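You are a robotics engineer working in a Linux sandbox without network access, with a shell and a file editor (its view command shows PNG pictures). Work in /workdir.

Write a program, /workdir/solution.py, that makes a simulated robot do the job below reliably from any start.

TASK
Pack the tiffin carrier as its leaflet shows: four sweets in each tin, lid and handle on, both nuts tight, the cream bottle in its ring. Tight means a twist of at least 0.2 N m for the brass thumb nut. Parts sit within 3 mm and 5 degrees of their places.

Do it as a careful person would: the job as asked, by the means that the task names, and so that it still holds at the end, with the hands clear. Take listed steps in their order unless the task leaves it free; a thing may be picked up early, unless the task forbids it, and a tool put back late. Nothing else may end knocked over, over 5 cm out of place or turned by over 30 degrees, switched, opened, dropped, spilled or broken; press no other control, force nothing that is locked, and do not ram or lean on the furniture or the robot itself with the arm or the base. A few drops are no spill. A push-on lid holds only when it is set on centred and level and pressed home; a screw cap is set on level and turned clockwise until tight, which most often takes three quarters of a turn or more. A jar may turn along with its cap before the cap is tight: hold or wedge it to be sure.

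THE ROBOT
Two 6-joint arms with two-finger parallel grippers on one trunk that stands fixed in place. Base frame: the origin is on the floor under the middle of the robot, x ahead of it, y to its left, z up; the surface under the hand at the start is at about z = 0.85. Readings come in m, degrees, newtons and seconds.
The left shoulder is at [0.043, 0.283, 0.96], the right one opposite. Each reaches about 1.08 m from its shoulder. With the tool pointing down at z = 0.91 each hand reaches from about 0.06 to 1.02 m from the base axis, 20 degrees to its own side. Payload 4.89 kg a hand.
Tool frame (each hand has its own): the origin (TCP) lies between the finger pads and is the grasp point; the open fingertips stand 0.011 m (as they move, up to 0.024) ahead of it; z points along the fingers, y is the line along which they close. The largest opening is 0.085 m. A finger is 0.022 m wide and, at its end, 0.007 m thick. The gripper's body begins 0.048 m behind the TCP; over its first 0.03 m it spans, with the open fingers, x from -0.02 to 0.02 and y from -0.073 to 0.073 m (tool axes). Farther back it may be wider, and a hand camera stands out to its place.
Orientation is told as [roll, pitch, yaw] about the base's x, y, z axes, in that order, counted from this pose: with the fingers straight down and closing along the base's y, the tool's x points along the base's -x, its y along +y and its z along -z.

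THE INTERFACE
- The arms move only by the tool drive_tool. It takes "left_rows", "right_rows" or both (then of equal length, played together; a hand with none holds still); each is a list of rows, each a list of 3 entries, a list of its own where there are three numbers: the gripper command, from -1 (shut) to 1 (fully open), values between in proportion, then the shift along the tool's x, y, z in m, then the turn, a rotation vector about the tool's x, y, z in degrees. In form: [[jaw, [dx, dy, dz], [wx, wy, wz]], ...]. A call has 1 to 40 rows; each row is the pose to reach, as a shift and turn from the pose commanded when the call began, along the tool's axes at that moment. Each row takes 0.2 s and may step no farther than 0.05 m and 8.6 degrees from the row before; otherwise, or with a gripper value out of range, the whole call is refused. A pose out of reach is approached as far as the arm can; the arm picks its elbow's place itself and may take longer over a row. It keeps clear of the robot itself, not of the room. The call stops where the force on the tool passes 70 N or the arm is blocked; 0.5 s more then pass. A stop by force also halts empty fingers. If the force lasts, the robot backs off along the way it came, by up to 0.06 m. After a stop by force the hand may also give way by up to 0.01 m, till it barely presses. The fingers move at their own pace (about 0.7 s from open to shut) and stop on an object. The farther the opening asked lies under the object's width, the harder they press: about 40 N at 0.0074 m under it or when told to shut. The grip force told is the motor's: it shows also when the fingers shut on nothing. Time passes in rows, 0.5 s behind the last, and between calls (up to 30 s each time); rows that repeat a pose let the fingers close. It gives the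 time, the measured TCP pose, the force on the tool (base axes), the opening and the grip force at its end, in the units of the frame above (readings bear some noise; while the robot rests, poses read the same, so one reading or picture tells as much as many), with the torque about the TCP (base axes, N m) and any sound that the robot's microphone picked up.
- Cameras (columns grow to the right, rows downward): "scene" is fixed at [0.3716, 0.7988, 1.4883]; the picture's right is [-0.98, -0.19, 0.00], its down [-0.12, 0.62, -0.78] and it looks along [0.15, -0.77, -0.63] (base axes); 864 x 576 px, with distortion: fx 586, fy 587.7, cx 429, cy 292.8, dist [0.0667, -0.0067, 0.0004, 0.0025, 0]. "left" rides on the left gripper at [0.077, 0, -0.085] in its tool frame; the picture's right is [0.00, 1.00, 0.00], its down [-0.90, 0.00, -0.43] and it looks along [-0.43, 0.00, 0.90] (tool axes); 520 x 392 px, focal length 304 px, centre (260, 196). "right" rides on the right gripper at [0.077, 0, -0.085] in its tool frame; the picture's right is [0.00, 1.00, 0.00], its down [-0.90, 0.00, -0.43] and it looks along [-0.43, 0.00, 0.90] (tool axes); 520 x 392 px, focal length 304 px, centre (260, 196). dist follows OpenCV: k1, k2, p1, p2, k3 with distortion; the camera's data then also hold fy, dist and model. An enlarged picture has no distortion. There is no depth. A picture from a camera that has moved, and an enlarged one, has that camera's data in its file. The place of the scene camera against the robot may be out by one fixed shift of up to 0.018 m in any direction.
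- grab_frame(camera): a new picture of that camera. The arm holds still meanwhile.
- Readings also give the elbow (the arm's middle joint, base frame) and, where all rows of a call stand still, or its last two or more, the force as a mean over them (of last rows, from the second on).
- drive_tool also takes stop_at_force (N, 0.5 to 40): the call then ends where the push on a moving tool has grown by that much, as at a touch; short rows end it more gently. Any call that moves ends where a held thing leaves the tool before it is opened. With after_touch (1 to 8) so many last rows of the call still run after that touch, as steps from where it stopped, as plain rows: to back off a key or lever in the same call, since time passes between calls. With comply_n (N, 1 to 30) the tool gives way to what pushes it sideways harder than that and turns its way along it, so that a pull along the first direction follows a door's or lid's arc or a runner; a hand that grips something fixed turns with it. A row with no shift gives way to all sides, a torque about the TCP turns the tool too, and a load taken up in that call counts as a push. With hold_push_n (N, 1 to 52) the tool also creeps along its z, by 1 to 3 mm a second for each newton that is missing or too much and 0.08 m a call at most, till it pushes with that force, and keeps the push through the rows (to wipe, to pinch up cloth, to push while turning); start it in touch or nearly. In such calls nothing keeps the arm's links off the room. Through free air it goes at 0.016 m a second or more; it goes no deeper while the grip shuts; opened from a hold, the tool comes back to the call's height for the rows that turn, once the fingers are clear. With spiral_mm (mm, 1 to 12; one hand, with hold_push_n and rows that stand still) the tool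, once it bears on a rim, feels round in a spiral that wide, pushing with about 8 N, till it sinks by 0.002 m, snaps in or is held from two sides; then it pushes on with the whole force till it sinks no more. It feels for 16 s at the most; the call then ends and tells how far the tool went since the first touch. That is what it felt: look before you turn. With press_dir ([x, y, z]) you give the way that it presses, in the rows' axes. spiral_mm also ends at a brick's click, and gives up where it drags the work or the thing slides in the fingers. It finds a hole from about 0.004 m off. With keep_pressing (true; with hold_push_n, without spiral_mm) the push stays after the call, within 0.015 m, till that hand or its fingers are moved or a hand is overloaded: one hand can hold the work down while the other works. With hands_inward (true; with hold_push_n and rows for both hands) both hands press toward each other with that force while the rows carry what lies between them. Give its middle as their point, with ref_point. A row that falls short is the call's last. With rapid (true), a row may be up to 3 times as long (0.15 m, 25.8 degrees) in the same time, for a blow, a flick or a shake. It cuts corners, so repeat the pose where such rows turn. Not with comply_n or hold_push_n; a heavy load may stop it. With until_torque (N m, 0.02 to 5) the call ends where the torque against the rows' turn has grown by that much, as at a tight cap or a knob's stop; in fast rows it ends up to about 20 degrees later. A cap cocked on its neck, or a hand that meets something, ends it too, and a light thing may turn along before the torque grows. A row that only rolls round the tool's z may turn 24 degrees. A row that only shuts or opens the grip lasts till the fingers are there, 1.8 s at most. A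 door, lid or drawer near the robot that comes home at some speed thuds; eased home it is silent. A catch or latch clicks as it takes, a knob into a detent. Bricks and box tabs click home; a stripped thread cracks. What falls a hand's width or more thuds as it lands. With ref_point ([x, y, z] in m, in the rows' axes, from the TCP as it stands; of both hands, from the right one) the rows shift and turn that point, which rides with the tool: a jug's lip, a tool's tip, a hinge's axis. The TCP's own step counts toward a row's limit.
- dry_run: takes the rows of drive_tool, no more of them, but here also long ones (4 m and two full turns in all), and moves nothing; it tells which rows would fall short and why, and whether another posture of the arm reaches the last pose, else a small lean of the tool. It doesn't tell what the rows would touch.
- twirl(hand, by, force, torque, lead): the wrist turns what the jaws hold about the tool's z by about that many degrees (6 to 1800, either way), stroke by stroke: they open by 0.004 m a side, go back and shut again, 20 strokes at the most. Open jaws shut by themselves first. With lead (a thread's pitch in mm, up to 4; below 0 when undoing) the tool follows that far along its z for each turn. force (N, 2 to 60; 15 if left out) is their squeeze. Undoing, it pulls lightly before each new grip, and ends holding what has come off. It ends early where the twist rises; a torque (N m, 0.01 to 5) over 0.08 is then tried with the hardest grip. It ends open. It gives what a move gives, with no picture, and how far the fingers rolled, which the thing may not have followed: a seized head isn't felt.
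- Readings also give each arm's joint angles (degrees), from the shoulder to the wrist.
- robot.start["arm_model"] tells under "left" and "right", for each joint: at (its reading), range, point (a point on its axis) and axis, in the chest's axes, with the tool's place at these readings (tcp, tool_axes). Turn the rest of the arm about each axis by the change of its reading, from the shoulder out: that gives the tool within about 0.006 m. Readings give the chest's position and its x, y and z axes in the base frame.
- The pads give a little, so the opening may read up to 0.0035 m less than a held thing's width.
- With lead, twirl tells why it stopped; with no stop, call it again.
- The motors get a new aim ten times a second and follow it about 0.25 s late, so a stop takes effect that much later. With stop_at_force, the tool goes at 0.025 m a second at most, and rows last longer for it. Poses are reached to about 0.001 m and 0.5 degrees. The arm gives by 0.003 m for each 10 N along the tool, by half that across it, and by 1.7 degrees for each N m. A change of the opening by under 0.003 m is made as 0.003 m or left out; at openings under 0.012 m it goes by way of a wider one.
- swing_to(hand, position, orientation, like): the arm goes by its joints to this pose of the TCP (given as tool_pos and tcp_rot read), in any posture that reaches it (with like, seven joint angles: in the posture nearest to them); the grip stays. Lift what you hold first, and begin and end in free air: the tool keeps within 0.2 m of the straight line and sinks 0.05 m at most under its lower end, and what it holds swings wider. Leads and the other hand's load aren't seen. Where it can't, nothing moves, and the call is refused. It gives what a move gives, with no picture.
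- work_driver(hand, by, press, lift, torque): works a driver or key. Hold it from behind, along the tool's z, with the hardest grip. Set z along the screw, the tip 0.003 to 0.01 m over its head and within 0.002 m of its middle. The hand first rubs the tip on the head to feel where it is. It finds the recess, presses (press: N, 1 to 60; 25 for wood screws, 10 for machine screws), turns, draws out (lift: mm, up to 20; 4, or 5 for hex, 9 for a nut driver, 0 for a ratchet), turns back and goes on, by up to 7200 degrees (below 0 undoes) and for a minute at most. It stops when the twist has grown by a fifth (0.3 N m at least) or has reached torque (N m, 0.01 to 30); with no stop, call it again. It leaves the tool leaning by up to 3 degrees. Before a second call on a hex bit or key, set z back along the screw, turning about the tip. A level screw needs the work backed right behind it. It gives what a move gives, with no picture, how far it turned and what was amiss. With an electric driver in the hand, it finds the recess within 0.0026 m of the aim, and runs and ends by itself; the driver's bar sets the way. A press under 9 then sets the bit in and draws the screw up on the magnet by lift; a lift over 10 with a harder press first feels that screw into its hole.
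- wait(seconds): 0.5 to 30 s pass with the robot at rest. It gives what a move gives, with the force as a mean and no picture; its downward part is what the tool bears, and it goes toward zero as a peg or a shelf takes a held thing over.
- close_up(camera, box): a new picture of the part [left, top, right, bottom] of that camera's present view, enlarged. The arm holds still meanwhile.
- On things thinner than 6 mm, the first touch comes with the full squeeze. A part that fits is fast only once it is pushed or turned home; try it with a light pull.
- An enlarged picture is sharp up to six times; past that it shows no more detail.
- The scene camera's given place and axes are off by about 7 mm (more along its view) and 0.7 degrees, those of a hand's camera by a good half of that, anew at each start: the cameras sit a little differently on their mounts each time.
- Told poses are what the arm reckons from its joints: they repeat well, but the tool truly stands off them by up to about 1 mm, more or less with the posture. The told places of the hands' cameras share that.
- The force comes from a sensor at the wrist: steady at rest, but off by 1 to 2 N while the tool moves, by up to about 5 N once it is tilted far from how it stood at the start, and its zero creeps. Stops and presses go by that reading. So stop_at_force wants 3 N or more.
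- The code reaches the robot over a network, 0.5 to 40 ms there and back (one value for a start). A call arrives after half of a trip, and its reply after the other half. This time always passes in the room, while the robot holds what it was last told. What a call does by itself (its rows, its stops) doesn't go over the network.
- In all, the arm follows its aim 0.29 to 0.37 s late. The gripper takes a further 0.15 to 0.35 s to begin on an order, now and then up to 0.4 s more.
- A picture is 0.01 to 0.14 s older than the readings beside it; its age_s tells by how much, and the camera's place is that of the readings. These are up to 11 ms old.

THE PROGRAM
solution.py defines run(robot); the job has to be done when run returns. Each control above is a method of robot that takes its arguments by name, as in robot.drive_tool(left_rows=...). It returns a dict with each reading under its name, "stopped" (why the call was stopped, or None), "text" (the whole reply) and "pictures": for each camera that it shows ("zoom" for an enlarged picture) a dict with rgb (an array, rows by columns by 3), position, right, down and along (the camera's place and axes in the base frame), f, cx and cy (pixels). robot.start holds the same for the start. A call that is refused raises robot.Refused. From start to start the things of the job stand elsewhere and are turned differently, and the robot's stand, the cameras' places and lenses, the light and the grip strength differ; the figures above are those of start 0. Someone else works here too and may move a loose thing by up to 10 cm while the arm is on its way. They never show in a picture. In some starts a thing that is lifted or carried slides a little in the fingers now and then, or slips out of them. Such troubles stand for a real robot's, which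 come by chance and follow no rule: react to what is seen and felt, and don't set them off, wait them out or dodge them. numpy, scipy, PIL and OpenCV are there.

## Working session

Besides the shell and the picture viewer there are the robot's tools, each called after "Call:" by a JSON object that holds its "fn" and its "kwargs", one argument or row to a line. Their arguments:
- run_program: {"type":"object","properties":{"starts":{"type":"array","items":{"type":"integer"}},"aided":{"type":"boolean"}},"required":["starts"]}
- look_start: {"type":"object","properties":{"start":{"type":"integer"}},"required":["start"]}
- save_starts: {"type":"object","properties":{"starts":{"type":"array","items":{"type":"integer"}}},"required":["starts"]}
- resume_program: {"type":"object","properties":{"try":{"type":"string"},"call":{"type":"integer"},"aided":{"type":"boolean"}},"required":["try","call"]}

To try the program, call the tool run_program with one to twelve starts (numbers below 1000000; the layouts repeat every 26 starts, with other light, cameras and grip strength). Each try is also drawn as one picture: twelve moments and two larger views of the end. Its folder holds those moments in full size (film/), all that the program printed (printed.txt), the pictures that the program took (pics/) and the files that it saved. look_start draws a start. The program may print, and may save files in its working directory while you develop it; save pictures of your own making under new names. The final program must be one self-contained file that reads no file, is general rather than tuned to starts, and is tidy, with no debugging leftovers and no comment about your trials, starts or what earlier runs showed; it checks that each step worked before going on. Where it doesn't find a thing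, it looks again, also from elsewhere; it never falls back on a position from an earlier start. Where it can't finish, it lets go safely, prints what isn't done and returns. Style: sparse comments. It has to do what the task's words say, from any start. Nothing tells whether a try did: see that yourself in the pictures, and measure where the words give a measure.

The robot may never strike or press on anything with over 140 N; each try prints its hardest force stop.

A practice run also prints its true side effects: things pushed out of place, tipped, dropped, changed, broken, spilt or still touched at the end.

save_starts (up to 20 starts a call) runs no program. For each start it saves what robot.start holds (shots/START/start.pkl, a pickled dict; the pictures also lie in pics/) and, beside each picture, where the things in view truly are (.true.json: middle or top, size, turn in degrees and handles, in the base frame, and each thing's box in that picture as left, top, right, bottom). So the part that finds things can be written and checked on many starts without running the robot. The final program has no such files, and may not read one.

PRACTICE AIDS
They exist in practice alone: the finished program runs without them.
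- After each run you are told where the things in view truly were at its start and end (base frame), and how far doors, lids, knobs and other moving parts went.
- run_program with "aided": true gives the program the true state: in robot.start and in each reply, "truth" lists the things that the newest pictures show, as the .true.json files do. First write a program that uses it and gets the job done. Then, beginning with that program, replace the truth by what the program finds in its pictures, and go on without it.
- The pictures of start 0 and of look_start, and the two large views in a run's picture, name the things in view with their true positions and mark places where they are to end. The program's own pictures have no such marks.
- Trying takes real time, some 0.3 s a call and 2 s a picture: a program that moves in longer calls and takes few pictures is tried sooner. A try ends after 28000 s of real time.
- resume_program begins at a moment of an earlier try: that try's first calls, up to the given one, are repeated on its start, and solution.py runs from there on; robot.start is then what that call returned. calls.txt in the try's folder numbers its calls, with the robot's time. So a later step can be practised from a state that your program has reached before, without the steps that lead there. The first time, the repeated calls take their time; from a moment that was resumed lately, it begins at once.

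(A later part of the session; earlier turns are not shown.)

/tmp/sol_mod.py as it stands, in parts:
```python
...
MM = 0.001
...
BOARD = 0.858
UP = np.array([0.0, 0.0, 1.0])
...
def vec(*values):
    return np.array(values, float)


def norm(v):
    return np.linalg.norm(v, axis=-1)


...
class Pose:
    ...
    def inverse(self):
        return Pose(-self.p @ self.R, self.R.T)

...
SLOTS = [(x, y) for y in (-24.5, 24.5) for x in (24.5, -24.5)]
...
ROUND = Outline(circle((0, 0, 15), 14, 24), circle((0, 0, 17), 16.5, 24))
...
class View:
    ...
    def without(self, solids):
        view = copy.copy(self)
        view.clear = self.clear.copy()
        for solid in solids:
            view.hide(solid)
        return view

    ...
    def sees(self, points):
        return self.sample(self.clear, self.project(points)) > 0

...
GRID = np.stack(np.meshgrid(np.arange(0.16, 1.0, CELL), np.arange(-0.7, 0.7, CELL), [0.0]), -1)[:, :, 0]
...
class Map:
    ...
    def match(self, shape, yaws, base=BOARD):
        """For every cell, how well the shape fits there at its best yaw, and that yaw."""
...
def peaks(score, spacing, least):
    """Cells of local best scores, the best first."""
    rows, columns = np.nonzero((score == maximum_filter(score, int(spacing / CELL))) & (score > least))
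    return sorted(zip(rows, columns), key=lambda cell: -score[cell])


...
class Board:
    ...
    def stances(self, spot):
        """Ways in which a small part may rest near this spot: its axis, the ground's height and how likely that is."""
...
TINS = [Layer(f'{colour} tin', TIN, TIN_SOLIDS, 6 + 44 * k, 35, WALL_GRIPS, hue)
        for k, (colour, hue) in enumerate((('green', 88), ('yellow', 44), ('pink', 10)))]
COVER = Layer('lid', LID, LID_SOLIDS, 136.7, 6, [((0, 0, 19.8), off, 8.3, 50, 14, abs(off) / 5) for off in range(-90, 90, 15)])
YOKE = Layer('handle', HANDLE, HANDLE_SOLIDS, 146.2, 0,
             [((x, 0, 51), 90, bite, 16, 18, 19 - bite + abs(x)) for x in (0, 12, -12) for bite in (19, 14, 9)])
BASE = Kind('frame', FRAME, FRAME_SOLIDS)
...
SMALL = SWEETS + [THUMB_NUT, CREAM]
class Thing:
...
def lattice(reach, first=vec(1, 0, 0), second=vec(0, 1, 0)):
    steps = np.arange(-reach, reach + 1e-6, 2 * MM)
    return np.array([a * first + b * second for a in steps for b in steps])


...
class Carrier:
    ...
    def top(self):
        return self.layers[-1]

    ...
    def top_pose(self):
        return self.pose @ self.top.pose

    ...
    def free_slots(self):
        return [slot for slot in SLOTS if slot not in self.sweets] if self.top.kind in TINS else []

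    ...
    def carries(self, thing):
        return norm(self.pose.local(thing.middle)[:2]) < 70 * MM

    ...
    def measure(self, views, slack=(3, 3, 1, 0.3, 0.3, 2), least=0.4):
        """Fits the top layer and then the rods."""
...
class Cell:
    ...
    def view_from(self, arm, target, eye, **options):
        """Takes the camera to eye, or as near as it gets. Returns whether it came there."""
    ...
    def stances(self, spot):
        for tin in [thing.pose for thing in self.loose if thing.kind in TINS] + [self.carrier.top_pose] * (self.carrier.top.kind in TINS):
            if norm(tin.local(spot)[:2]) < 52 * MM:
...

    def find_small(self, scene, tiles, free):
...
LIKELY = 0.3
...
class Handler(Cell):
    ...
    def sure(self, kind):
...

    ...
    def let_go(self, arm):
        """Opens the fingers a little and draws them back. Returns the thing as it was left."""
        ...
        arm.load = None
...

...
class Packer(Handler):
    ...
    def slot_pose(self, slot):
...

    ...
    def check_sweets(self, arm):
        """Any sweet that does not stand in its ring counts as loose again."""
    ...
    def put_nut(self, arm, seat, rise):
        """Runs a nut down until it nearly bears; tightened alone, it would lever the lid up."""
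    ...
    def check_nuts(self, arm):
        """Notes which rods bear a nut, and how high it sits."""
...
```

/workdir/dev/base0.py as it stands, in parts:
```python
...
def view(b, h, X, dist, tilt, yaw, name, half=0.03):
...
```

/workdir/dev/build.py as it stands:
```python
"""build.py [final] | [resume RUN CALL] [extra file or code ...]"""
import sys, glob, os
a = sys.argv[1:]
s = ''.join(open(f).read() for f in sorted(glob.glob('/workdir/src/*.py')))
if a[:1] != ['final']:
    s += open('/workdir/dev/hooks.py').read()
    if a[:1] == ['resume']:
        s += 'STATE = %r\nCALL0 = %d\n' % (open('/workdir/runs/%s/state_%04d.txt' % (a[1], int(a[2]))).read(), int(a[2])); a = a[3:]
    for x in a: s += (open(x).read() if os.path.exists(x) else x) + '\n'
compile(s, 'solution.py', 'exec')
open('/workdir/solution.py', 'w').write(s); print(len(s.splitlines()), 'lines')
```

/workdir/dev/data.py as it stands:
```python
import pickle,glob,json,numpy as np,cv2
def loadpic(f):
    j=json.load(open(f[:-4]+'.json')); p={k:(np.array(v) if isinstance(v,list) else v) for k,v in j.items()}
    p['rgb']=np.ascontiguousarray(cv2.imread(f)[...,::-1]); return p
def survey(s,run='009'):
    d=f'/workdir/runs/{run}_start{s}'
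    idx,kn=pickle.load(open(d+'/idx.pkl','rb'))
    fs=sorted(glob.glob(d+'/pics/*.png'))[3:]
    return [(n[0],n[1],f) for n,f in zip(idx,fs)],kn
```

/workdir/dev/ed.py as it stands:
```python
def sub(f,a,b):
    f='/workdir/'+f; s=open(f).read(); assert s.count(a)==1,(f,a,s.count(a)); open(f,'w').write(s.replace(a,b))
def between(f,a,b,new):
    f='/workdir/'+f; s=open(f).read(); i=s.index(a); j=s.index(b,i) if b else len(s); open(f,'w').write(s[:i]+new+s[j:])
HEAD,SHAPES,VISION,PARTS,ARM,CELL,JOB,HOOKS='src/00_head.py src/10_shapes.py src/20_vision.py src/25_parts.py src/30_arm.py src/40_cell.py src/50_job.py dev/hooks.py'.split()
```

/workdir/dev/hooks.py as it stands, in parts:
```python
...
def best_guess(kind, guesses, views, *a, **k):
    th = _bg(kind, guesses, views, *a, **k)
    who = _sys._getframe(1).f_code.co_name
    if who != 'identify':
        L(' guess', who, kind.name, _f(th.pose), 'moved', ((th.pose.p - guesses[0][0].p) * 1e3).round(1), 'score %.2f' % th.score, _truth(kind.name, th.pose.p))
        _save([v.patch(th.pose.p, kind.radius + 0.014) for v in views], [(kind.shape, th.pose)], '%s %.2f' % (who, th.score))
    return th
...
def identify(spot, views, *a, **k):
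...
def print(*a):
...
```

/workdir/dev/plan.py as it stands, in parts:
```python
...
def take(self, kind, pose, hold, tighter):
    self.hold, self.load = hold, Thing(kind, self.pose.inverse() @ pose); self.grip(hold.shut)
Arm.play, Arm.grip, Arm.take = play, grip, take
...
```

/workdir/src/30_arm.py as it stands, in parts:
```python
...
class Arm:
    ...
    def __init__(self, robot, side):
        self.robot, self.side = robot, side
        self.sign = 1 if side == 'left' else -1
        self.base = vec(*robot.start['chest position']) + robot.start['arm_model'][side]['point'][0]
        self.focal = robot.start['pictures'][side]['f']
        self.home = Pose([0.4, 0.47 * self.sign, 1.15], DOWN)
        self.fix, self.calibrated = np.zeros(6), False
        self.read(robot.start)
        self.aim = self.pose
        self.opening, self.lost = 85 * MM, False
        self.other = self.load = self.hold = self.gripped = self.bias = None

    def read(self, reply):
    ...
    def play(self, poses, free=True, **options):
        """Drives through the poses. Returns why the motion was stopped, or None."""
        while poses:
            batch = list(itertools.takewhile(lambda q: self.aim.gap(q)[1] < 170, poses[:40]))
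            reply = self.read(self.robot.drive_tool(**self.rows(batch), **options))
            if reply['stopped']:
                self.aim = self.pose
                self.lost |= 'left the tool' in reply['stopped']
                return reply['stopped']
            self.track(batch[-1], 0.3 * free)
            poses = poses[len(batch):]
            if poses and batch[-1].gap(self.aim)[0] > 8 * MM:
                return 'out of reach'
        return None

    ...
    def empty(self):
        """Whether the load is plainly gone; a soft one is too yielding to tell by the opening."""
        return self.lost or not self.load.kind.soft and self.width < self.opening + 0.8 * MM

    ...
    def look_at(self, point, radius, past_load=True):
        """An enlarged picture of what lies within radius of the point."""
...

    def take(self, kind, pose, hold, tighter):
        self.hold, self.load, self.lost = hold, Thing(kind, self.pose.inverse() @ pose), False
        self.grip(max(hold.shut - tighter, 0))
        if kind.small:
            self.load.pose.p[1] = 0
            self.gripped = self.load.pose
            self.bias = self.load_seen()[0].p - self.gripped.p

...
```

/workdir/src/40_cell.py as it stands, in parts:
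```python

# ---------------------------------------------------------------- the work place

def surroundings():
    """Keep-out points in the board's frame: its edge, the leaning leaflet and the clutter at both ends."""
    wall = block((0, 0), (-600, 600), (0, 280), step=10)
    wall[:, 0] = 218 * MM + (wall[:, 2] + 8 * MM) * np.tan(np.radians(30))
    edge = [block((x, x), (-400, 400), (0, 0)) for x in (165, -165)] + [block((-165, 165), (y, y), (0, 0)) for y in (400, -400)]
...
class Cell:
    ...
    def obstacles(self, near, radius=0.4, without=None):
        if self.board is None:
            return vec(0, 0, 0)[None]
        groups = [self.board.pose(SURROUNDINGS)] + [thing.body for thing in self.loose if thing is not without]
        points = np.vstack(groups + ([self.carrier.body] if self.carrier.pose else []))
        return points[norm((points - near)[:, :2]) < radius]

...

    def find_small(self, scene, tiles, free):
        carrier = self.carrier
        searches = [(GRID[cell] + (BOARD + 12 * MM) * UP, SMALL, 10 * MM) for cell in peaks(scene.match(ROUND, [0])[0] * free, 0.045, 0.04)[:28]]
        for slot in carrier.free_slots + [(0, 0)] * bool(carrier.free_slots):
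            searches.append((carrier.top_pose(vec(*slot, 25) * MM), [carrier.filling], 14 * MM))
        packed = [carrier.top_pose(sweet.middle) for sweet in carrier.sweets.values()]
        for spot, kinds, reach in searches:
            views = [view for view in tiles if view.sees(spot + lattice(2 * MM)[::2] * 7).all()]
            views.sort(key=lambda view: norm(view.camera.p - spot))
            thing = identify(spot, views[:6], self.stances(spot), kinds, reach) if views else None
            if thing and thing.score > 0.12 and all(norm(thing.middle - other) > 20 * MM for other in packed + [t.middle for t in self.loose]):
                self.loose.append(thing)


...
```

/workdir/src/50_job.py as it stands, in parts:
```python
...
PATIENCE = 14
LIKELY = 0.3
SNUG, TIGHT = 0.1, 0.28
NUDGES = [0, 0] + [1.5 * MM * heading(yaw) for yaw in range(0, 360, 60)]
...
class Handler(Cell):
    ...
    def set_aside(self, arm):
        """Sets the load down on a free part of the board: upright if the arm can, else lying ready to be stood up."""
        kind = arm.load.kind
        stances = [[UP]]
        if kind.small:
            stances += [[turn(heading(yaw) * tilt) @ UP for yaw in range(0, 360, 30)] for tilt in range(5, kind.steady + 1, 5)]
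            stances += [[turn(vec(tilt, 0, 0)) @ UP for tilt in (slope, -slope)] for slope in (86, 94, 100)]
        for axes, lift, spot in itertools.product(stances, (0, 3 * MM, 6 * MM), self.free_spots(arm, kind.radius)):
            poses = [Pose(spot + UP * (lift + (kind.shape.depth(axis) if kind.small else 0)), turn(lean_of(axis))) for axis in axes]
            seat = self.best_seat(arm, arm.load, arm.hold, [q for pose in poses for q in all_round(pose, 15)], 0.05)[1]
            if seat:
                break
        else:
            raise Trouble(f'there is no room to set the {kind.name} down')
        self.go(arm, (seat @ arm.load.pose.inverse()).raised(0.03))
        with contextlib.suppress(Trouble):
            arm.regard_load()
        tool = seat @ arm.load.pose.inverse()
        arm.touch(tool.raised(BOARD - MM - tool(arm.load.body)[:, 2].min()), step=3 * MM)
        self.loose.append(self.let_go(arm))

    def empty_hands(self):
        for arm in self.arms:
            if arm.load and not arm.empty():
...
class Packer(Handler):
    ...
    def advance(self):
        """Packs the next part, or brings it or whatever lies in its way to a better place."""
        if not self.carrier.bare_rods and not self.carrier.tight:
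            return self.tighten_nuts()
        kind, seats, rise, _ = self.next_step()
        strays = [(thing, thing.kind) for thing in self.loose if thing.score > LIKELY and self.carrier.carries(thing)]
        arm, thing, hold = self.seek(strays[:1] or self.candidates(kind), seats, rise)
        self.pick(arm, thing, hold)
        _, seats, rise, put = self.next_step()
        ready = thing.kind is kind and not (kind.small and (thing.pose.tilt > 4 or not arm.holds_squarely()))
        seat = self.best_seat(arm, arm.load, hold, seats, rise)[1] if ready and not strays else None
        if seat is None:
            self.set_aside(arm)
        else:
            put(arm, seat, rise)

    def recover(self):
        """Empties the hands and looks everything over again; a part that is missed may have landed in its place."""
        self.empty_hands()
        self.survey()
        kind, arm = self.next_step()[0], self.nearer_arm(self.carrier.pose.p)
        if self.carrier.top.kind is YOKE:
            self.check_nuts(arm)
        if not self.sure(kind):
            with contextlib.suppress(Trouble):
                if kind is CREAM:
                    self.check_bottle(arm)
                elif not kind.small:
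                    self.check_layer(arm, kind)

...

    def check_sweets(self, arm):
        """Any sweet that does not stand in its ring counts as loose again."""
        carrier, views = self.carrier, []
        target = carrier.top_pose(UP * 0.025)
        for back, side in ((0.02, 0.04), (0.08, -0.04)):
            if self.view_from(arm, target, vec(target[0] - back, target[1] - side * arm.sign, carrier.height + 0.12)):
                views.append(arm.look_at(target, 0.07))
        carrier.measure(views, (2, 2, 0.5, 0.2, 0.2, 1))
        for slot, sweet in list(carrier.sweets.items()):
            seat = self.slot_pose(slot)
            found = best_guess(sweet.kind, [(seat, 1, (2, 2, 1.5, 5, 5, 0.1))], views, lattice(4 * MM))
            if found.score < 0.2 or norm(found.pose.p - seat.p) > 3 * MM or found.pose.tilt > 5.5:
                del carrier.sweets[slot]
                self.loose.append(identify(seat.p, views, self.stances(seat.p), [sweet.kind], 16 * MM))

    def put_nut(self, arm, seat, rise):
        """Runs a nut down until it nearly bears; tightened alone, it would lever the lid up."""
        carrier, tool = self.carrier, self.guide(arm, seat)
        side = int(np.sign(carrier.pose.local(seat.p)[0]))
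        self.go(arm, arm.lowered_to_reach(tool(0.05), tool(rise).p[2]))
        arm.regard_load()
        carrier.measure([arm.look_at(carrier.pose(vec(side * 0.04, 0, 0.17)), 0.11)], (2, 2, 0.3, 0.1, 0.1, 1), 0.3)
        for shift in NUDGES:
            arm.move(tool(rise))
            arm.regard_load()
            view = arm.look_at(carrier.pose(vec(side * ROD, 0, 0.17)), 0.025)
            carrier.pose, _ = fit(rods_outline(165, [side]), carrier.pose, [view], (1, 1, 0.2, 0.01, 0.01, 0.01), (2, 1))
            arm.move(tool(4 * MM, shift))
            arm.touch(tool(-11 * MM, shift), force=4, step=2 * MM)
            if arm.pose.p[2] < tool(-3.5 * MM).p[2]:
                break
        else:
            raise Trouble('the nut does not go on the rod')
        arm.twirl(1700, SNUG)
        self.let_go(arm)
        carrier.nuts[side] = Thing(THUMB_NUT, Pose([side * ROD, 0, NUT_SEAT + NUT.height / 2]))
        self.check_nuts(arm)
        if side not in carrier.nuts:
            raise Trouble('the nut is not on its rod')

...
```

```bash
cd /workdir/dev; export OMP_NUM_THREADS=1 OPENBLAS_NUM_THREADS=1
cat > state.py <<'E'
"""load(run, call): the Packer as it was at that step"""
from lib import *
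import base64, zlib
KINDS = {k.name: k for k in SMALL + TINS + [COVER, YOKE, BASE]}
class Fake:
    Refused = KeyError
    def dry_run(s, **k): return {'text': ''}
def load(run, call):
    def rich(o):
        t = o[0]
        if t == 'K': return KINDS[o[1]]
        if t == 'R': return Fake()
        if t == 'C': return collections.Counter()
        if t == 'O':
            x = object.__new__(getattr(S, o[1])); x.__dict__.update(rich(o[2])); return x
        if t == 'D': return {k: rich(v) for k, v in o[1]}
        if t == 'L': return [rich(v) for v in o[1]]
        if t == 'A': return np.array(o[1])
        return o[1]
    p = rich(pickle.loads(zlib.decompress(base64.b64decode(open(f'/workdir/runs/{run}/state_{call:04d}.txt').read()))))
    p.arms[0].other, p.arms[1].other = p.arms[::-1]
    return p
def show(p):
    for t in p.loose: print(t.kind.name, (t.pose.p * 1e3).round(), 'tilt %.0f score %.2f' % (t.pose.tilt, t.score), 'CARRIED' * int(p.carrier.carries(t)))
    print(p.carrier.pose.p, p.carrier.pose.yaw, p.carrier.free_slots)
if __name__ == '__main__': show(load(sys.argv[1], int(sys.argv[2])))
E
python3 state.py 025_start53 381; cd ..; python3 dev/lg.py 025_start53 253 400 -v 'regard|grip|stopped|trouble'
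```

```text
pink tin [ 368. -321.  858.] tilt 0 score 1.00 
yellow tin [570. 155. 858.] tilt 0 score 1.00 
lid [375. 323. 858.] tilt 0 score 1.00 
handle [ 385. -130.  858.] tilt 0 score 1.00 
flower dumpling [ 476. -308.  870.] tilt 0 score 0.65 
flower dumpling [ 710. -294.  863.] tilt 0 score 0.54 
thumb nut [422.  54. 868.] tilt 0 score 0.59 
golden yolk sweet [ 581. -230.  871.] tilt 0 score 0.53 
flower dumpling [ 682. -231.  866.] tilt 25 score 0.64 
golden yolk sweet [ 581. -297.  871.] tilt 0 score 0.51 
golden yolk sweet [ 581. -164.  871.] tilt 0 score 0.44 
thumb nut [ 330. -122.  862.] tilt 49 score 0.62 
flower dumpling [ 688. -139.  865.] tilt 85 score 0.41 
golden yolk sweet [ 703. -519.  866.] tilt 84 score 0.18 
golden yolk sweet [ 546. -448.  866.] tilt 84 score 0.42 
golden yolk sweet [ 702. -450.  866.] tilt 90 score 0.17 
golden yolk sweet [ 642. -526.  867.] tilt 83 score 0.19 
cream bottle [450. 176. 895.] tilt 0 score 0.79 
golden yolk sweet [ 641. -450.  867.] tilt 89 score 0.17 
cream bottle [ 318. -241.  887.] tilt 178 score 0.20 
coconut pudding [541. -48. 883.] tilt 0 score 0.15 CARRIED
coconut pudding [ 471. -119.  867.] tilt 0 score 1.00 
[ 0.56 -0.02  0.86] 89.83142979007148 [(-24.5, 24.5)]
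263 drive_tool stopped: stopped in row 3 (right hand): the held thing left the tool; the commanded pose is now the measured one | 
264 grip right asked 29.4 width 29.6 squeeze 0.3
267 trouble in regard_load the coconut pudding has slipped
373 grip right asked 29.0 width 29.6 squeeze 0.4
376 regard_load coconut pudding (-0.3 -0.1 21.8 t179.7 y170.0) w 29.6 sq 0.2
378 regard_load coconut pudding (-0.3 0.0 22.2 t179.7 y170.0) w 29.6 sq 0.5
380 grip right asked 38.0 width 38.5 squeeze 0.1
392 grip right asked 29.0 width 29.6 squeeze 0.4
395 regard_load coconut pudding (0.6 -0.0 22.2 t179.8 y-160.0) w 29.6 sq 0.3
397 regard_load coconut pudding (0.5 -0.1 21.8 t179.8 y-160.0) w 29.6 sq 0.6
399 grip right asked 38.0 width 38.5 squeeze 0.1
```

```bash
cd /workdir; grep -c 'held thing left' runs/02[3-5]*/log.txt; for r in 025_start52 025_start57 025_start59; do echo == $r; grep -B1 -A1 'held thing left' runs/$r/log.txt | grep -v ' fit\| guess' | cut -c1-110 | head -24; done; tail -c 1500 runs/025_start59/printed.txt
```

```text
runs/023_start28/log.txt:0
runs/023_start29/log.txt:0
runs/023_start33/log.txt:1
runs/023_start48/log.txt:0
runs/024_start26/log.txt:2
runs/024_start33/log.txt:6
runs/024_start41/log.txt:0
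runs/024_start48/log.txt:2
runs/025_start52/log.txt:3
runs/025_start53/log.txt:1
runs/025_start57/log.txt:2
runs/025_start59/log.txt:4
== 025_start52
[574 672] touch right False left [0.4 0.1 0.1] F [-1.7 -0.2  0.9] T [ 0.03 -0.24  0.01] cpu 0.0
[575 674] drive_tool stopped: stopped in row 3 (right hand): the held thing left the tool; the commanded pose 
[576 675] grip right asked 31.0 width 32.0 squeeze 1.2 cpu 0.0
--
[797 831] touch right False left [0.5 0.3 0.4] F [-1.1 -0.4  1.1] T [ 0.05 -0.14  0.03] cpu 0.0
[798 833] drive_tool stopped: stopped in row 3 (right hand): the held thing left the tool; the commanded pose 
[799 834] grip right asked 30.6 width 31.6 squeeze 0.9 cpu 0.0
--
[923 930] touch right False left [0.3 0.1 0.6] F [-1.9  0.3  0.6] T [-0.03 -0.27  0.02] cpu 0.0
[924 932] drive_tool stopped: stopped in row 3 (right hand): the held thing left the tool; the commanded pose 
[925 934] grip right asked 30.2 width 30.8 squeeze 1.3 cpu 0.0
== 025_start57
[294 257] touch right False left [-0.3 -0.2 -0.2] F [-0.3 -0.7  0.5] T [ 0.09 -0.06  0.01] cpu 0.0
[295 259] drive_tool stopped: stopped in row 3 (right hand): the held thing left the tool; the commanded pose 
[296 260] grip right asked 29.4 width 29.6 squeeze 0.6 cpu 0.0
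--
[399 332] touch right False left [ 0.6 -0.1 -0. ] F [-0.2 -0.4  0.9] T [ 0.05 -0.02  0.01] cpu 0.0
[400 334] drive_tool stopped: stopped in row 3 (right hand): the held thing left the tool; the commanded pose 
[401 336] grip right asked 29.0 width 29.6 squeeze 1.8 cpu 0.0
== 025_start59
[199 196] touch right False left [-0.2  0.2 -0.3] F [ 0.3 -0.2 -0.1] T [0.01 0.04 0.  ] cpu 0.0
[200 198] drive_tool stopped: stopped in row 3 (right hand): the held thing left the tool; the commanded pose 
[201 199] grip right asked 29.4 width 30.0 squeeze 0.6 cpu 0.0
--
[350 334] touch right False left [0.7 0.1 0. ] F [-0.2 -0.2  0.6] T [ 0.03 -0.02  0.01] cpu 0.0
[351 336] drive_tool stopped: stopped in row 3 (right hand): the held thing left the tool; the commanded pose 
[352 337] grip right asked 29.0 width 29.2 squeeze 0.6 cpu 0.0
--
[536 540] touch right False left [-0.1  0.4  0.2] F [0.  0.  0.1] T [0.02 0.01 0.  ] cpu 0.0
[537 542] drive_tool stopped: stopped in row 3 (right hand): the held thing left the tool; the commanded pose 
[538 544] grip right asked 28.6 width 28.8 squeeze 0.1 cpu 0.0
--
[729 746] touch right False left [0.2 0.3 0.1] F [-0.7  0.2  0.6] T [-0.04 -0.09  0.01] cpu 0.0
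[730 748] drive_tool stopped: stopped in row 3 (right hand): the held thing left the tool; the commanded pose 
[731 749] grip right asked 28.6 width 28.8 squeeze 0.7 cpu 0.0
Looking again: the coconut pudding has slipped
Looking again: the coconut pudding has slipped
Looking again: the coconut pudding has slipped
Looking again: the coconut pudding has slipped
Not done: 1 x yellow tin, 1 x pink tin, 1 x lid, 1 x handle, 11 x sweet, 2 x nut, 1 x tightening, 1 x cream bottle
```

```bash
cd /workdir; python3 dev/lg.py 025_start59 | cut -c1-200 | head -40; python3 dev/lg.py 025_start52 | cut -c1-200 | head -30
```

```text
d
   128 survey coc 58 58 58 57 | gol 50 46 44/27 39 26/87 23/93 | flo 56 55 54 41 | thu 62 53 | cre 58 | gre 100 | yel 100 | pin 100 | lid 100 | han 100
128/66s green : i0.93 l(666,341 t0) g4.0/26.5 T5.1 L[-0.2  0.6  0.5]t0.1 0.96
160/144s coconu: icoc.63 r(578,-171 t0) g30.0/1.7 .77 .72 .65 .62 c0.4/2
189/183s coconu: icoc.57 r(568,-298 t0) g30.0/0.6 .63 .68
   204 TROUBLE -> the coconut pudding has slipped
   296 survey coc 62 55 54 | gol 54/27 52 51 44 21/81 | flo 54 54 51 44 | thu 65 64 | cre 51 | yel 100 | pin 100 | lid 100 | han 100
296/223s coconu: icoc.60 r(494,-200 t0) g29.2/1.4 .74 .71 .67 ASIDE
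315/281s coconu: icoc.59 l(499,70 t0) g29.6/1.1 .45 .44 .43 ASIDE
337/315s coconu: icoc.55 r(481,-100 t0) g29.2/0.6 .73 .76
   355 TROUBLE -> the coconut pudding has slipped
   446 survey coc 59 54 52 22 22 21 | gol 50 48 47 45/26 | flo 55 55 53 47 | thu 55 54 | cre 72 | yel 100 | pin 100 | lid 100 | han 100
446/362s coconu: icoc.55 r(567,-297 t0) g29.6/1.8 .63 .71 .74 ASIDE
466/421s coconu: icoc.59 l(500,71 t0) g29.6/2.5 .51 .51 .46 T0.8 ASIDE
486/455s coconu: icoc.58 r(550,-150 t0) g29.6/1.5 .77 .73 .70 ASIDE
506/488s coconu: icoc.58 l(500,70 t0) g28.4/4.0 .52 .50 .40 T1.8 ASIDE
526/522s coconu: icoc.59 r(551,-150 t0) .72 .73
   541 TROUBLE -> the coconut pudding has slipped
   630 survey coc 56 56 54 21 20 | gol 50 46 42 42/26 26/87 23/93 | flo 57 57 53 43 | thu 61 55 | cre 34 | yel 100 | pin 100 | lid 100 | han 100
630/568s coconu: icoc.51 r(480,-100 t0) g28.8/1.3 .74 .74 .76 ASIDE
651/627s coconu: icoc.49 l(500,72 t0) g29.6/2.3 .37 .38 .45 ASIDE
673/660s coconu: icoc.53 r(479,-98 t0) g28.4/1.1 .71 .73 .74 ASIDE
695/693s coconu: icoc.50 l(500,70 t0) g29.6/1.5 .37 .39 .43 ASIDE
717/727s coconu: icoc.53 r(480,-100 t0) g28.8/0.7 .64 .68
   734 TROUBLE -> the coconut pudding has slipped
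   735 NOTE Not done: 1 x yellow tin, 1 x pink tin, 1 x lid, 1 x handle, 11 x sweet, 2 x nut, 1 x tightening, 1 x cream bottle
   735 END
   129 survey coc 69/30 66/25 57 55 | gol 46 44/22 42 42 | flo 58 56 55 34 | thu 63 34/85 | cre 55 | gre 100 | yel 100 | pin 100 | lid 100 | han 100
129/65s green : i0.88 l(745,327 t0) g3.9/24.9 T5.5 L[0.6 0.6 0.7]t0.1 0.95
164/142s coconu: icoc.55 r(557,-152 t0) g30.4/1.8 .72 .69 .56 .54 c0.5/2
193/177s coconu: icoc.57 r(752,-392 t0) g30.0/1.5 .63 .59 .32 .34 c0.3/4 c0.4/4
222/211s coconu: icoc.67 r(626,-429 t25) g30.4/1.4 .65 .65 .64 ASIDE
241/245s coconu: icoc.53 l(531,60 t0) g30.4/1.6 .54 .49 .42 .41 c0.4/4 c0.3/2 c1.5/3
271/283s coconu: icoc.69 r(432,-13 t30) g29.3/2.1 .47 .54 .63 T1.6 ASIDE
293/317s coconu: icoc.56 l(530,61 t0) g29.6/1.7 .57 .49 .60 .59 c0.4/2 c0.1/1 c1.4/2 c0.4/2
323/357s yellow: i0.92 l(670,156 t0) g3.9/24.8 T6. L[-0.5  0.5  1.2]t0.2 0.94
361/406s golden: igol.45 r(655,-290 t0) g32.0/3.2 .51 .56 .54 .52 c0.9/2
391/442s golden: igol.43 r(680,-362 t0) g32.4/3.7 .45 .41 .45 .48 c0.5/2 c0.8/3
420/474s golden: igol.46 r(685,-214 t0) g32.4/4.6 .55 .57 .42 .32 c0.9/1 c0.7/3 c0.4/3
449/504s golden: igol.45 r(784,-245 t24) g32.4/3.1 .59 .56 .42 T1. ASIDE
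469/537s golden: igol.45 l(531,61 t0) g32.4/3.7 .42 .51 .40 .35 c0.6/2 c0.6/4 c0.7/1 c0.6/3
498/576s pink t: i0.92 r(494,-358 t0) g3.9/24.8 T5.1 L[-0.5  0.3  0. ]t0.4 0.81
535/629s flower: iflo.58 r(577,-232 t0) g31.6/0.5 .53 .58 .48 .52 c1.3/3
564/660s flower: iflo.65 r(727,-278 t0) g32.0/1.2 .58 .52
   579 TROUBLE -> the flower dumpling has slipped
   668 survey coc | gol 21/83 | flo 59 45 41 39/88 38/83 | thu 62 27/85 | cre 60 23/88 | lid 100 | han 100
668/699s flower: iflo.23
   676 TROUBLE -> the flower dumpling is no longer there
   767 survey gol 22/85 20/81 | flo 62 53 23 20/179 | thu 61 43/83 | cre 55 | lid 100 | han 100
767/759s flower: iflo.62 r(728,-280 t0) g31.2/1.2 .60 .55 .55 ASIDE
787/817s flower: iflo.55 r(529,60 t0) g31.6/0.9 .58 .61
   802 TROUBLE -> the flower dumpling has slipped
   893 survey coc | gol 25/87 22/91 21 | flo 60 56 21 | thu 65 37/85 | cre 52 | lid 100 | han 100
893/858s flower: iflo.54 r(537,72 t0) g30.8/1.1 .57 .59 .53 ASIDE
913/917s flower: iflo.57 r(529,61 t0) g30.8/1.3 .58 .60
   928 TROUBLE -> the flower dumpling has slipped
   1017 survey gol 22/78 20 | flo 47 46/84 40/88 39 38/83 | thu 62 30/86 | cre 62 23/89 | lid 100 | han 100
```

```bash
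cd /workdir; grep -h -B2 -A4 'held thing left' runs/024_start33/log.txt runs/024_start48/log.txt runs/024_start26/log.txt | grep -v ' fit\| guess\|identify' | cut -c1-130 | head -70; python3 - <<'E'
import glob,re
for f in sorted(glob.glob('/workdir/runs/025_*/calls.txt'))[:1]:
    print(open(f).read()[:600])
E
```

```text
[448 412] touch right False left [-0.3  0.2  0.7] F [ 0.1 -0.5  0.4] T [0.05 0.04 0.01] cpu 0.0
[449 413] grip right asked 6.0 width 15.6 squeeze 18.5 cpu 0.0
[450 414] drive_tool stopped: stopped in row 4 (right hand): the held thing left the tool; the commanded pose is now the measured 
[450 414] TROUBLE -> the right arm did not arrive (stopped in row 4 (right hand): the held thing left the tool; the commanded pose
--
[605 526] regard_load thumb nut (0.1 0.1 20.4 t179.9 y120.0) w 26.8 sq 22.5 cpu 0.0
[606 528] drive_tool stopped: stopped in row 5 (left hand): the held thing left the tool; the commanded pose is now the measured o
[606 528] TROUBLE -> the left arm did not arrive (stopped in row 5 (left hand): the held thing left the tool; the commanded pose i
--
[780 758] regard_load thumb nut (0.3 0.1 20.5 t179.8 y-179.9) w 24.8 sq 17.9 cpu 0.0
[781 760] drive_tool stopped: stopped in row 6 (right hand): the held thing left the tool; the commanded pose is now the measured 
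[781 760] TROUBLE -> the right arm did not arrive (stopped in row 6 (right hand): the held thing left the tool; the commanded pose
[781 760] exit
[781 760] END
--
[475 465] regard_load thumb nut (-0.1 -0.0 20.5 t179.6 y129.9) w 26.4 sq 24.6 cpu 0.0
[476 468] drive_tool stopped: stopped in row 10 (left hand): the held thing left the tool; the commanded pose is now the measured 
[476 468] TROUBLE -> the left arm did not arrive (stopped in row 10 (left hand): the held thing left the tool; the commanded pose 
--
[407 557] grip right asked 19.5 width 26.4 squeeze 18.7 cpu 0.0
[409 559] drive_tool stopped: stopped in row 5 (right hand): the held thing left the tool; the commanded pose is now the measured 
[409 559] TROUBLE -> the right arm did not arrive (stopped in row 5 (right hand): the held thing left the tool; the commanded pose
1 1.8 s drive_tool
2 1.9 s grab_frame
3 3.3 s drive_tool
4 3.3 s grab_frame
5 8.5 s drive_tool
6 10.5 s drive_tool
7 10.5 s close_up
8 13.6 s drive_tool
9 13.6 s close_up
10 15.4 s drive_tool
11 15.4 s close_up
12 18.1 s drive_tool
13 18.1 s close_up
14 18.1 s dry_run
15 19.9 s drive_tool
16 19.9 s close_up
17 22.4 s drive_tool
18 22.4 s close_up
19 24.2 s drive_tool
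20 24.2 s close_up
21 27.5 s drive_tool
22 29.1 s drive_tool
23 29.1 s close_up
24 32.1 s drive_tool
25 32.1 s close_up
26 32.2 s dry_run
27 34.0 s drive_tool
28 34.0 s close_up
29 36.6 s drive_tool
30 36.6 s close_up
31 36.7 s dr
```

```bash
cd /workdir; grep -h 'guess check_sweets' runs/02[3-5]*/log.txt | awk '{k=$5; for(i=1;i<=NF;i++) if($i=="score") s[k]=s[k]" "$(i+1)} END{for(k in s) print k, s[k]}' | python3 -c "
import sys,numpy as np
for l in sys.stdin:
    a=l.split(); v=np.array(a[1:],float); print(a[0],len(v),np.percentile(v,[0,5,25,50,100]))"; cat dev/exp_skip.py
```

```text
flower 1 [0.5 0.5 0.5 0.5 0.5]
coconut 17 [0.45 0.45 0.48 0.52 0.61]
golden 10 [0.42   0.4245 0.43   0.44   0.48  ]
Carrier.free_slots = property(lambda s: [])
_ol = Carrier.outline
Carrier.outline = lambda s: TIN if s.top.kind in TINS else _ol(s)
MAX_TROUBLES = 3; MAX_STEPS = 14
```

```bash
cd /workdir/dev; python3 - <<'E'
from ed import *
sub(ARM, "        self.opening, self.lost = 85 * MM, False\n", "        self.opening = 85 * MM\n")
sub(ARM, "                self.lost |= 'left the tool' in reply['stopped']\n", "")
sub(ARM, "return self.lost or not self.load.kind.soft", "return not self.load.kind.soft")
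sub(ARM, "self.hold, self.load, self.lost = hold, Thing(kind, self.pose.inverse() @ pose), False", "self.hold, self.load = hold, Thing(kind, self.pose.inverse() @ pose)")
sub(CELL, "for thing in self.loose if thing is not without]", "for thing in self.loose if thing is not without and thing.score > 0.25]")
between(CELL, "    def find_small(", "\n\nSURROUNDINGS", '''    def find_small(self, scene, tiles, free):
        for cell in peaks(scene.match(ROUND, [0])[0] * free, 0.045, 0.04)[:28]:
            spot = GRID[cell] + (BOARD + 12 * MM) * UP
            views = [view for view in tiles if view.sees(spot + lattice(2 * MM)[::2] * 7).all()]
            views.sort(key=lambda view: norm(view.camera.p - spot))
            thing = identify(spot, views[:6], self.stances(spot)) if views else None
            if thing and thing.score > 0.12 and all(norm(thing.middle - other.middle) > 20 * MM for other in self.loose):
                self.loose.append(thing)
''')
sub(JOB, '''        self.let_go(arm)
        carrier.sweets[carrier.free_slots[0]] = Thing(kind, local)
        self.check_sweets(arm)
''', '''        self.let_go(arm)
        carrier.sweets[carrier.free_slots[0]] = Thing(kind, local)
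        self.check_sweets(arm, len(carrier.sweets))
''')
between(JOB, "    def check_sweets(", "    def put_nut(", '''    def check_sweets(self, arm, expected):
        """Notes which rings hold an upright sweet. If they are fewer than expected, looks for one adrift in the tin."""
        carrier, views = self.carrier, []
        kind, target = carrier.filling, carrier.top_pose(UP * 0.025)
        for back, side in ((0.02, 0.04), (0.08, -0.04)):
            if self.view_from(arm, target, vec(target[0] - back, target[1] - side * arm.sign, carrier.height + 0.12)):
                views.append(arm.look_at(target, 0.07))
        carrier.measure(views, (2, 2, 0.5, 0.2, 0.2, 1))
        carrier.sweets = {}
        for slot in SLOTS:
            seat = self.slot_pose(slot)
            found = best_guess(kind, [(seat, 1, (2, 2, 1.5, 5, 5, 0.1))], views, lattice(4 * MM))
            if found.score > LIKELY and norm(found.pose.p - seat.p) < 3 * MM and found.pose.tilt < 5.5:
                carrier.sweets[slot] = Thing(kind, carrier.top_pose.inverse() @ seat)
        if len(carrier.sweets) < expected:
            views = [view.without(carrier.top_pose(sweet.body) for sweet in carrier.sweets.values()) for view in views]
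            spots = [self.slot_pose(slot).p for slot in carrier.free_slots + [(0, 0)]]
            found = max((identify(spot, views, self.stances(spot), [kind], 16 * MM) for spot in spots), key=lambda thing: thing.score)
            if found.score > 0.25:
                self.loose.append(found)

''')
sub(JOB, '''        if self.carrier.top.kind is YOKE:
            self.check_nuts(arm)
''', '''        if self.carrier.top.kind is YOKE:
            self.check_nuts(arm)
        if len(self.sure(kind)) < len(self.carrier.free_slots):
            self.check_sweets(arm, 4)
''')
sub(JOB, "if thing.score > LIKELY and self.carrier.carries(thing)]", "if self.carrier.carries(thing)]")
sub('dev/hooks.py', "    if who != 'identify':\n", "    if who != 'identify' and (who != 'check_sweets' or th.score > 0.12):\n")
E
grep -n "carries" ../src/*.py; cd ..; cat dev/exp_skip.py > /dev/null; python3 dev/build.py dev/exp_skip.py 'MAX_TROUBLES=4; MAX_STEPS=18'
```

```text
../src/40_cell.py:69:    def carries(self, thing):
../src/50_job.py:234:        strays = [(thing, thing.kind) for thing in self.loose if self.carrier.carries(thing)]
1935 lines
```

```bash
cd /workdir/dev; python3 - <<'E'
from ed import *
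sub(JOB, "LIKELY = 0.3\n", "")
sub(CELL, "# ---------------------------------------------------------------- the work place\n\n", "# ---------------------------------------------------------------- the work place\n\nPOSSIBLE, LIKELY = 0.25, 0.3\n\n\n")
sub(CELL, "thing.score > 0.25]", "thing.score > POSSIBLE]")
sub(JOB, "            if found.score > 0.25:\n", "            if found.score > POSSIBLE:\n")
sub(JOB, "if self.carrier.carries(thing)]", "if thing.score > POSSIBLE and self.carrier.carries(thing)]")
E
cd ..; python3 dev/build.py dev/exp_skip.py 'MAX_TROUBLES=4; MAX_STEPS=18'
```

```text
1937 lines
```

Call:
{"fn": "run_program", "kwargs": {
  "starts": [58,60,56,64]
}}

```text
start 58: the program ran to its end; ended at 1466 s after 1047 calls; force stops 0; side effects: none; picture: runs/026_start58/film.png
truly, at the start (base frame, m): tiffin frame middle [0.639, -0.025, 0.945], turned -90.0 degrees; green tiffin tin middle [0.734, 0.325, 0.882], turned -8.0 degrees; coconut pudding middle [0.642, -0.371, 0.868], turned -21.0 degrees; coconut pudding middle [0.619, -0.295, 0.868], turned 80.0 degrees; coconut pudding middle [0.544, -0.218, 0.868], turned -159.0 degrees; coconut pudding middle [0.428, -0.154, 0.865], turned 149.0 degrees; yellow tiffin tin middle [0.668, 0.15, 0.882], turned 0.0 degrees; golden yolk sweet middle [0.619, -0.23, 0.871], turned -151.0 degrees; golden yolk sweet middle [0.819, -0.3, 0.863], turned -147.0 degrees; golden yolk sweet middle [0.678, -0.236, 0.871], turned 124.0 degrees; golden yolk sweet middle [0.662, -0.172, 0.871], turned -173.0 degrees; pink tiffin tin middle [0.505, -0.34, 0.882], turned -90.0 degrees; flower dumpling middle [0.745, -0.404, 0.871], turned 13.0 degrees; flower dumpling middle [0.742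, -0.302, 0.871], turned 107.0 degrees; flower dumpling middle [0.742, -0.236, 0.871], turned 124.0 degrees; flower dumpling middle [0.78, -0.126, 0.867], turned 117.0 degrees
truly, at the end (base frame, m): tiffin frame middle [0.664, -0.02, 0.945], turned -109.0 degrees; green tiffin tin middle [0.686, -0.028, 0.888], turned -109.0 degrees; coconut pudding middle [0.642, -0.371, 0.868], turned -21.0 degrees; coconut pudding middle [0.619, -0.295, 0.868], turned 80.0 degrees; coconut pudding middle [0.543, -0.218, 0.868], turned -159.0 degrees; coconut pudding middle [0.426, -0.154, 0.864], turned 150.0 degrees; yellow tiffin tin middle [0.687, -0.028, 0.932], turned 70.0 degrees; golden yolk sweet middle [0.619, -0.23, 0.871], turned -151.0 degrees; golden yolk sweet middle [0.819, -0.3, 0.863], turned -147.0 degrees; golden yolk sweet middle [0.678, -0.236, 0.871], turned 124.0 degrees; golden yolk sweet middle [0.662, -0.172, 0.871], turned -173.0 degrees; pink tiffin tin middle [0.687, -0.029, 0.976], turned 71.0 degrees; flower dumpling middle [0.745, -0.404, 0.871], turned 13.0 degrees; flower dumpling middle [0.742, -0.302, 0.871], turned 107.0 degrees; flower dumpling middle [0.742, -0.236, 0.871], turned 124.0 degrees; flower dumpling middle [0.781, -0.126, 0.867], turned 117.0 degrees
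Looking again: the right arm did not arrive (stopped in row 7 (right hand): the held thing left the tool; the commanded pose is now the measured one)
Looking again: the carrier is not where it was
Looking again: the carrier is not where it was
Looking again: the carrier is not where it was
Looking again: the nuts are not tight

start 60: the program ran to its end; ended at 1016 s after 868 calls; force stops 0; side effects: none; picture: runs/026_start60/film.png
truly, at the start (base frame, m): tiffin frame middle [0.541, -0.02, 0.945], turned -90.0 degrees; green tiffin tin middle [0.577, 0.334, 0.882], turned 112.0 degrees; coconut pudding middle [0.511, -0.315, 0.868], turned 76.0 degrees; coconut pudding middle [0.531, -0.428, 0.865], turned 43.0 degrees; coconut pudding middle [0.33, -0.159, 0.865], turned 44.0 degrees; coconut pudding middle [0.439, -0.173, 0.868], turned 85.0 degrees; yellow tiffin tin middle [0.57, 0.155, 0.882], turned 0.0 degrees; golden yolk sweet middle [0.581, -0.363, 0.871], turned 90.0 degrees; golden yolk sweet middle [0.581, -0.297, 0.871], turned 107.0 degrees; golden yolk sweet middle [0.585, -0.151, 0.871], turned -122.0 degrees; golden yolk sweet middle [0.664, -0.098, 0.871], turned -51.0 degrees; pink tiffin tin middle [0.408, -0.335, 0.882], turned -90.0 degrees; flower dumpling middle [0.645, -0.363, 0.871], turned 90.0 degrees; flower dumpling middle [0.72, -0.316, 0.863], turned 106.0 degrees; flower dumpling middle [0.552, -0.228, 0.871], turned -164.0 degrees; flower dumpling middle [0.645, -0.165, 0.871], turned 141.0 degrees
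truly, at the end (base frame, m): tiffin frame middle [0.63, -0.045, 0.945], turned -159.0 degrees; green tiffin tin middle [0.639, -0.067, 0.888], turned 20.0 degrees; coconut pudding middle [0.511, -0.315, 0.868], turned 75.0 degrees; coconut pudding middle [0.531, -0.429, 0.865], turned 42.0 degrees; coconut pudding middle [0.329, -0.159, 0.864], turned 45.0 degrees; coconut pudding middle [0.439, -0.173, 0.868], turned 85.0 degrees; yellow tiffin tin middle [0.639, -0.067, 0.932], turned -159.0 degrees; golden yolk sweet middle [0.581, -0.363, 0.871], turned 90.0 degrees; golden yolk sweet middle [0.581, -0.297, 0.871], turned 107.0 degrees; golden yolk sweet middle [0.585, -0.151, 0.871], turned -122.0 degrees; golden yolk sweet middle [0.698, -0.139, 0.866], turned 67.0 degrees; pink tiffin tin middle [0.639, -0.067, 0.976], turned 21.0 degrees; flower dumpling middle [0.645, -0.363, 0.871], turned 90.0 degrees; flower dumpling middle [0.72, -0.316, 0.863], turned 106.0 degrees; flower dumpling middle [0.552, -0.228, 0.871], turned -164.0 degrees; flower dumpling middle [0.645, -0.165, 0.871], turned 141.0 degrees
Looking again: the thumb nut is no longer there
Looking again: the carrier is not where it was
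Looking again: the carrier is not where it was
Looking again: the carrier is not where it was
Looking again: the carrier is not where it was

start 56: the program ran to its end; ended at 810 s after 869 calls; force stops 0; side effects: none; picture: runs/026_start56/film.png
truly, at the start (base frame, m): tiffin frame middle [0.591, -0.07, 0.945], turned -90.0 degrees; green tiffin tin middle [0.658, 0.329, 0.882], turned -96.0 degrees; coconut pudding middle [0.567, -0.413, 0.868], turned 90.0 degrees; coconut pudding middle [0.58, -0.347, 0.868], turned 2.0 degrees; coconut pudding middle [0.504, -0.191, 0.868], turned -80.0 degrees; coconut pudding middle [0.393, -0.124, 0.868], turned 12.0 degrees; yellow tiffin tin middle [0.62, 0.105, 0.882], turned 0.0 degrees; golden yolk sweet middle [0.625, -0.444, 0.871], turned -67.0 degrees; golden yolk sweet middle [0.693, -0.315, 0.871], turned 14.0 degrees; golden yolk sweet middle [0.631, -0.281, 0.871], turned 124.0 degrees; golden yolk sweet middle [0.732, -0.135, 0.867], turned 76.0 degrees; pink tiffin tin middle [0.423, -0.423, 0.882], turned 69.0 degrees; flower dumpling middle [0.695, -0.413, 0.871], turned 90.0 degrees; flower dumpling middle [0.762, -0.362, 0.863], turned 68.0 degrees; flower dumpling middle [0.619, -0.207, 0.871], turned 107.0 degrees; flower dumpling middle [0.731, -0.207, 0.867], turned -18.0 degrees
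truly, at the end (base frame, m): tiffin frame middle [0.592, -0.068, 0.945], turned -90.0 degrees; green tiffin tin middle [0.616, -0.068, 0.888], turned -89.0 degrees; coconut pudding middle [0.567, -0.413, 0.868], turned 90.0 degrees; coconut pudding middle [0.58, -0.347, 0.868], turned 2.0 degrees; coconut pudding middle [0.393, -0.124, 0.868], turned 12.0 degrees; yellow tiffin tin middle [0.616, -0.068, 0.932], turned 90.0 degrees; golden yolk sweet middle [0.625, -0.444, 0.871], turned -67.0 degrees; golden yolk sweet middle [0.693, -0.315, 0.871], turned 14.0 degrees; golden yolk sweet middle [0.631, -0.281, 0.871], turned 124.0 degrees; golden yolk sweet middle [0.732, -0.135, 0.867], turned 76.0 degrees; pink tiffin tin middle [0.616, -0.068, 0.976], turned -90.0 degrees; flower dumpling middle [0.695, -0.413, 0.871], turned 90.0 degrees; flower dumpling middle [0.762, -0.362, 0.863], turned 68.0 degrees; flower dumpling middle [0.619, -0.207, 0.871], turned 107.0 degrees; flower dumpling middle [0.732, -0.207, 0.867], turned -17.0 degrees; blue tiffin lid middle [0.616, -0.068, 1.005], turned -90.0 degrees
Looking again: the thumb nut is no longer there
Looking again: the next part was not found where it can be taken
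Looking again: the thumb nut is no longer there
Looking again: the thumb nut is no longer there
Looking again: the thumb nut is no longer there

start 64: the program ran to its end; ended at 922 s after 516 calls; force stops 0; side effects: none; picture: runs/026_start64/film.png
truly, at the start (base frame, m): tiffin frame middle [0.541, -0.02, 0.945], turned -90.0 degrees; green tiffin tin middle [0.616, 0.366, 0.882], turned -104.0 degrees; coconut pudding middle [0.555, -0.432, 0.864], turned 170.0 degrees; coconut pudding middle [0.495, -0.252, 0.868], turned 118.0 degrees; coconut pudding middle [0.368, -0.225, 0.868], turned -110.0 degrees; coconut pudding middle [0.517, -0.165, 0.868], turned 141.0 degrees; yellow tiffin tin middle [0.57, 0.155, 0.882], turned 0.0 degrees; golden yolk sweet middle [0.59, -0.375, 0.871], turned 159.0 degrees; golden yolk sweet middle [0.581, -0.297, 0.871], turned 107.0 degrees; golden yolk sweet middle [0.581, -0.231, 0.871], turned 124.0 degrees; golden yolk sweet middle [0.581, -0.165, 0.871], turned 141.0 degrees; pink tiffin tin middle [0.394, -0.389, 0.882], turned 75.0 degrees; flower dumpling middle [0.66, -0.399, 0.871], turned -48.0 degrees; flower dumpling middle [0.645, -0.297, 0.871], turned 107.0 degrees; flower dumpling middle [0.651, -0.244, 0.871], turned 96.0 degrees; flower dumpling middle [0.681, -0.135, 0.867], turned 70.0 degrees
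truly, at the end (base frame, m): tiffin frame middle [0.542, -0.02, 0.945], turned -92.0 degrees; green tiffin tin middle [0.567, -0.02, 0.888], turned -91.0 degrees; coconut pudding middle [0.555, -0.433, 0.864], turned 168.0 degrees; coconut pudding middle [0.495, -0.252, 0.868], turned 118.0 degrees; coconut pudding middle [0.368, -0.225, 0.868], turned -110.0 degrees; coconut pudding middle [0.517, -0.165, 0.868], turned 141.0 degrees; yellow tiffin tin middle [0.566, -0.02, 0.932], turned -92.0 degrees; golden yolk sweet middle [0.59, -0.375, 0.871], turned 159.0 degrees; golden yolk sweet middle [0.581, -0.297, 0.871], turned 107.0 degrees; golden yolk sweet middle [0.581, -0.231, 0.871], turned 124.0 degrees; golden yolk sweet middle [0.581, -0.165, 0.871], turned 141.0 degrees; pink tiffin tin middle [0.567, -0.021, 0.976], turned -92.0 degrees; flower dumpling middle [0.66, -0.399, 0.871], turned -48.0 degrees; flower dumpling middle [0.645, -0.297, 0.871], turned 107.0 degrees; flower dumpling middle [0.651, -0.244, 0.871], turned 96.0 degrees; flower dumpling middle [0.682, -0.135, 0.867], turned 71.0 degrees
The carrier is packed.
```

```bash
cd /workdir; for s in 64 60; do echo == $s; python3 dev/lg.py 026_start$s | cut -c1-260; done
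```

```text
== 64
== 60
   133 survey coc 65/28 63/23 54 49 | gol 50 46 41 34 24/88 24/85 22/24 21/91 | flo 58 55 54 45 | thu 55 51 | cre 67 24/81 | gre 100 | yel 100 | pin 100 | lid 100 | han 100
133/64s green : i0.88 l(576,335 t0) g4.1/31.5 T4.7 L[-0.9  0.8  0.2]t0.2 0.96
165/141s yellow: i0.95 l(570,156 t0) g4.1/31.8 T4.7 L[-0.7  0.6 -0.6]t0.2 0.84
197/183s pink t: i0.93 r(408,-334 t0) g4.1/31.6 T5.9 L[-1.3  0.6  0.5]t0.2 0.90
236/233s lid: i0.82 l(407,296 t0) g50.0/32.2 T4.3 L[-0.3 -0.5 -0.1]t0.2 0.69
274/276s handle: i0.98 r(385,-130 t0) g15.5/30.1 T5.1 L[-1.2 -0.6  0.7]t0.9 0.82
313/320s thumb : ithu.60 l(383,104 t0)
   338 TROUBLE -> the thumb nut is no longer there
   431 survey coc 68/28 61/25 58 54 | gol 47 45 32 21/82 20 | flo 60 59 53 37 | thu 48 44 | cre 73 25/86
     z172.4s.00 z174.5s.00
437/390s thumb : ithu.60 l(466,87 t0) g26.3/27.2 .42 .44 .45 .43 T3.9
   471 twirl 1700 0.1 rolled 1020.0 strokes 7 None []
   472 twirl 680.0 0.1 rolled 680.0 strokes 5 None []
     z172.2s.53 z171.3s.00
480/548s thumb : ithu.59 r(382,46 t0) g26.6/27.4 .39 .37 .35 .33 T10.6 .36 T4.5
   520 twirl 1700 0.1 rolled 1090.0 strokes 7 None []
   521 twirl 610.0 0.1 rolled 610.0 strokes 5 None []
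     z174.3s.55 z173.7s.47
529/709s cream :
   533 twirl 900 0.1 rolled 476.0 strokes 5 the twist at the wrist rose to the torque asked for []
     z172.7s.56 z173.5s.46
   544 twirl 900 0.1 rolled 408.0 strokes 5 the twist at the wrist rose to the torque asked for []
     z172.6s.54 z172.0s.46
   555 twirl 360 0.28 rolled 9.0 strokes 2 the twist at the wrist rose to the torque asked for []
     z172.3s.55 z172.3s.49
   567 twirl 360 0.28 rolled 151.0 strokes 4 the twist at the wrist rose to the torque asked for []
   574 TROUBLE -> the carrier is not where it was
   665 survey coc 66/25 58/20 56 52 | gol 47 45 30 20/87 20/22 | flo 59 53 44 26 | cre 65
   671 TROUBLE -> the carrier is not where it was
   763 survey coc 65/27 62/22 56 53 | gol 47 39 37 24/88 23/84 22 20/90 | flo 59 55 47 28 | cre 64
   769 TROUBLE -> the carrier is not where it was
   862 survey coc 66/26 64/23 56 56 | gol 47 43 37 | flo 59 59 50 36 | cre 69
   868 TROUBLE -> the carrier is not where it was
   868 exit
   868 ENDTraceback (most recent call last):
  File "/workdir/dev/lg.py", line 25, in <module>
    elif s.startswith('guess check_nuts') or s.startswith('guess put_bottle'): m=re.search(r'\(\S+ \S+ (\S+) t.*score 0(\S+)',s); out[-1]+=f' z{float(m[1])-858:.1f}s{m[2]}'
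                                                                                                                                                      ~^^^
TypeError: 'NoneType' object is not subscriptable
```

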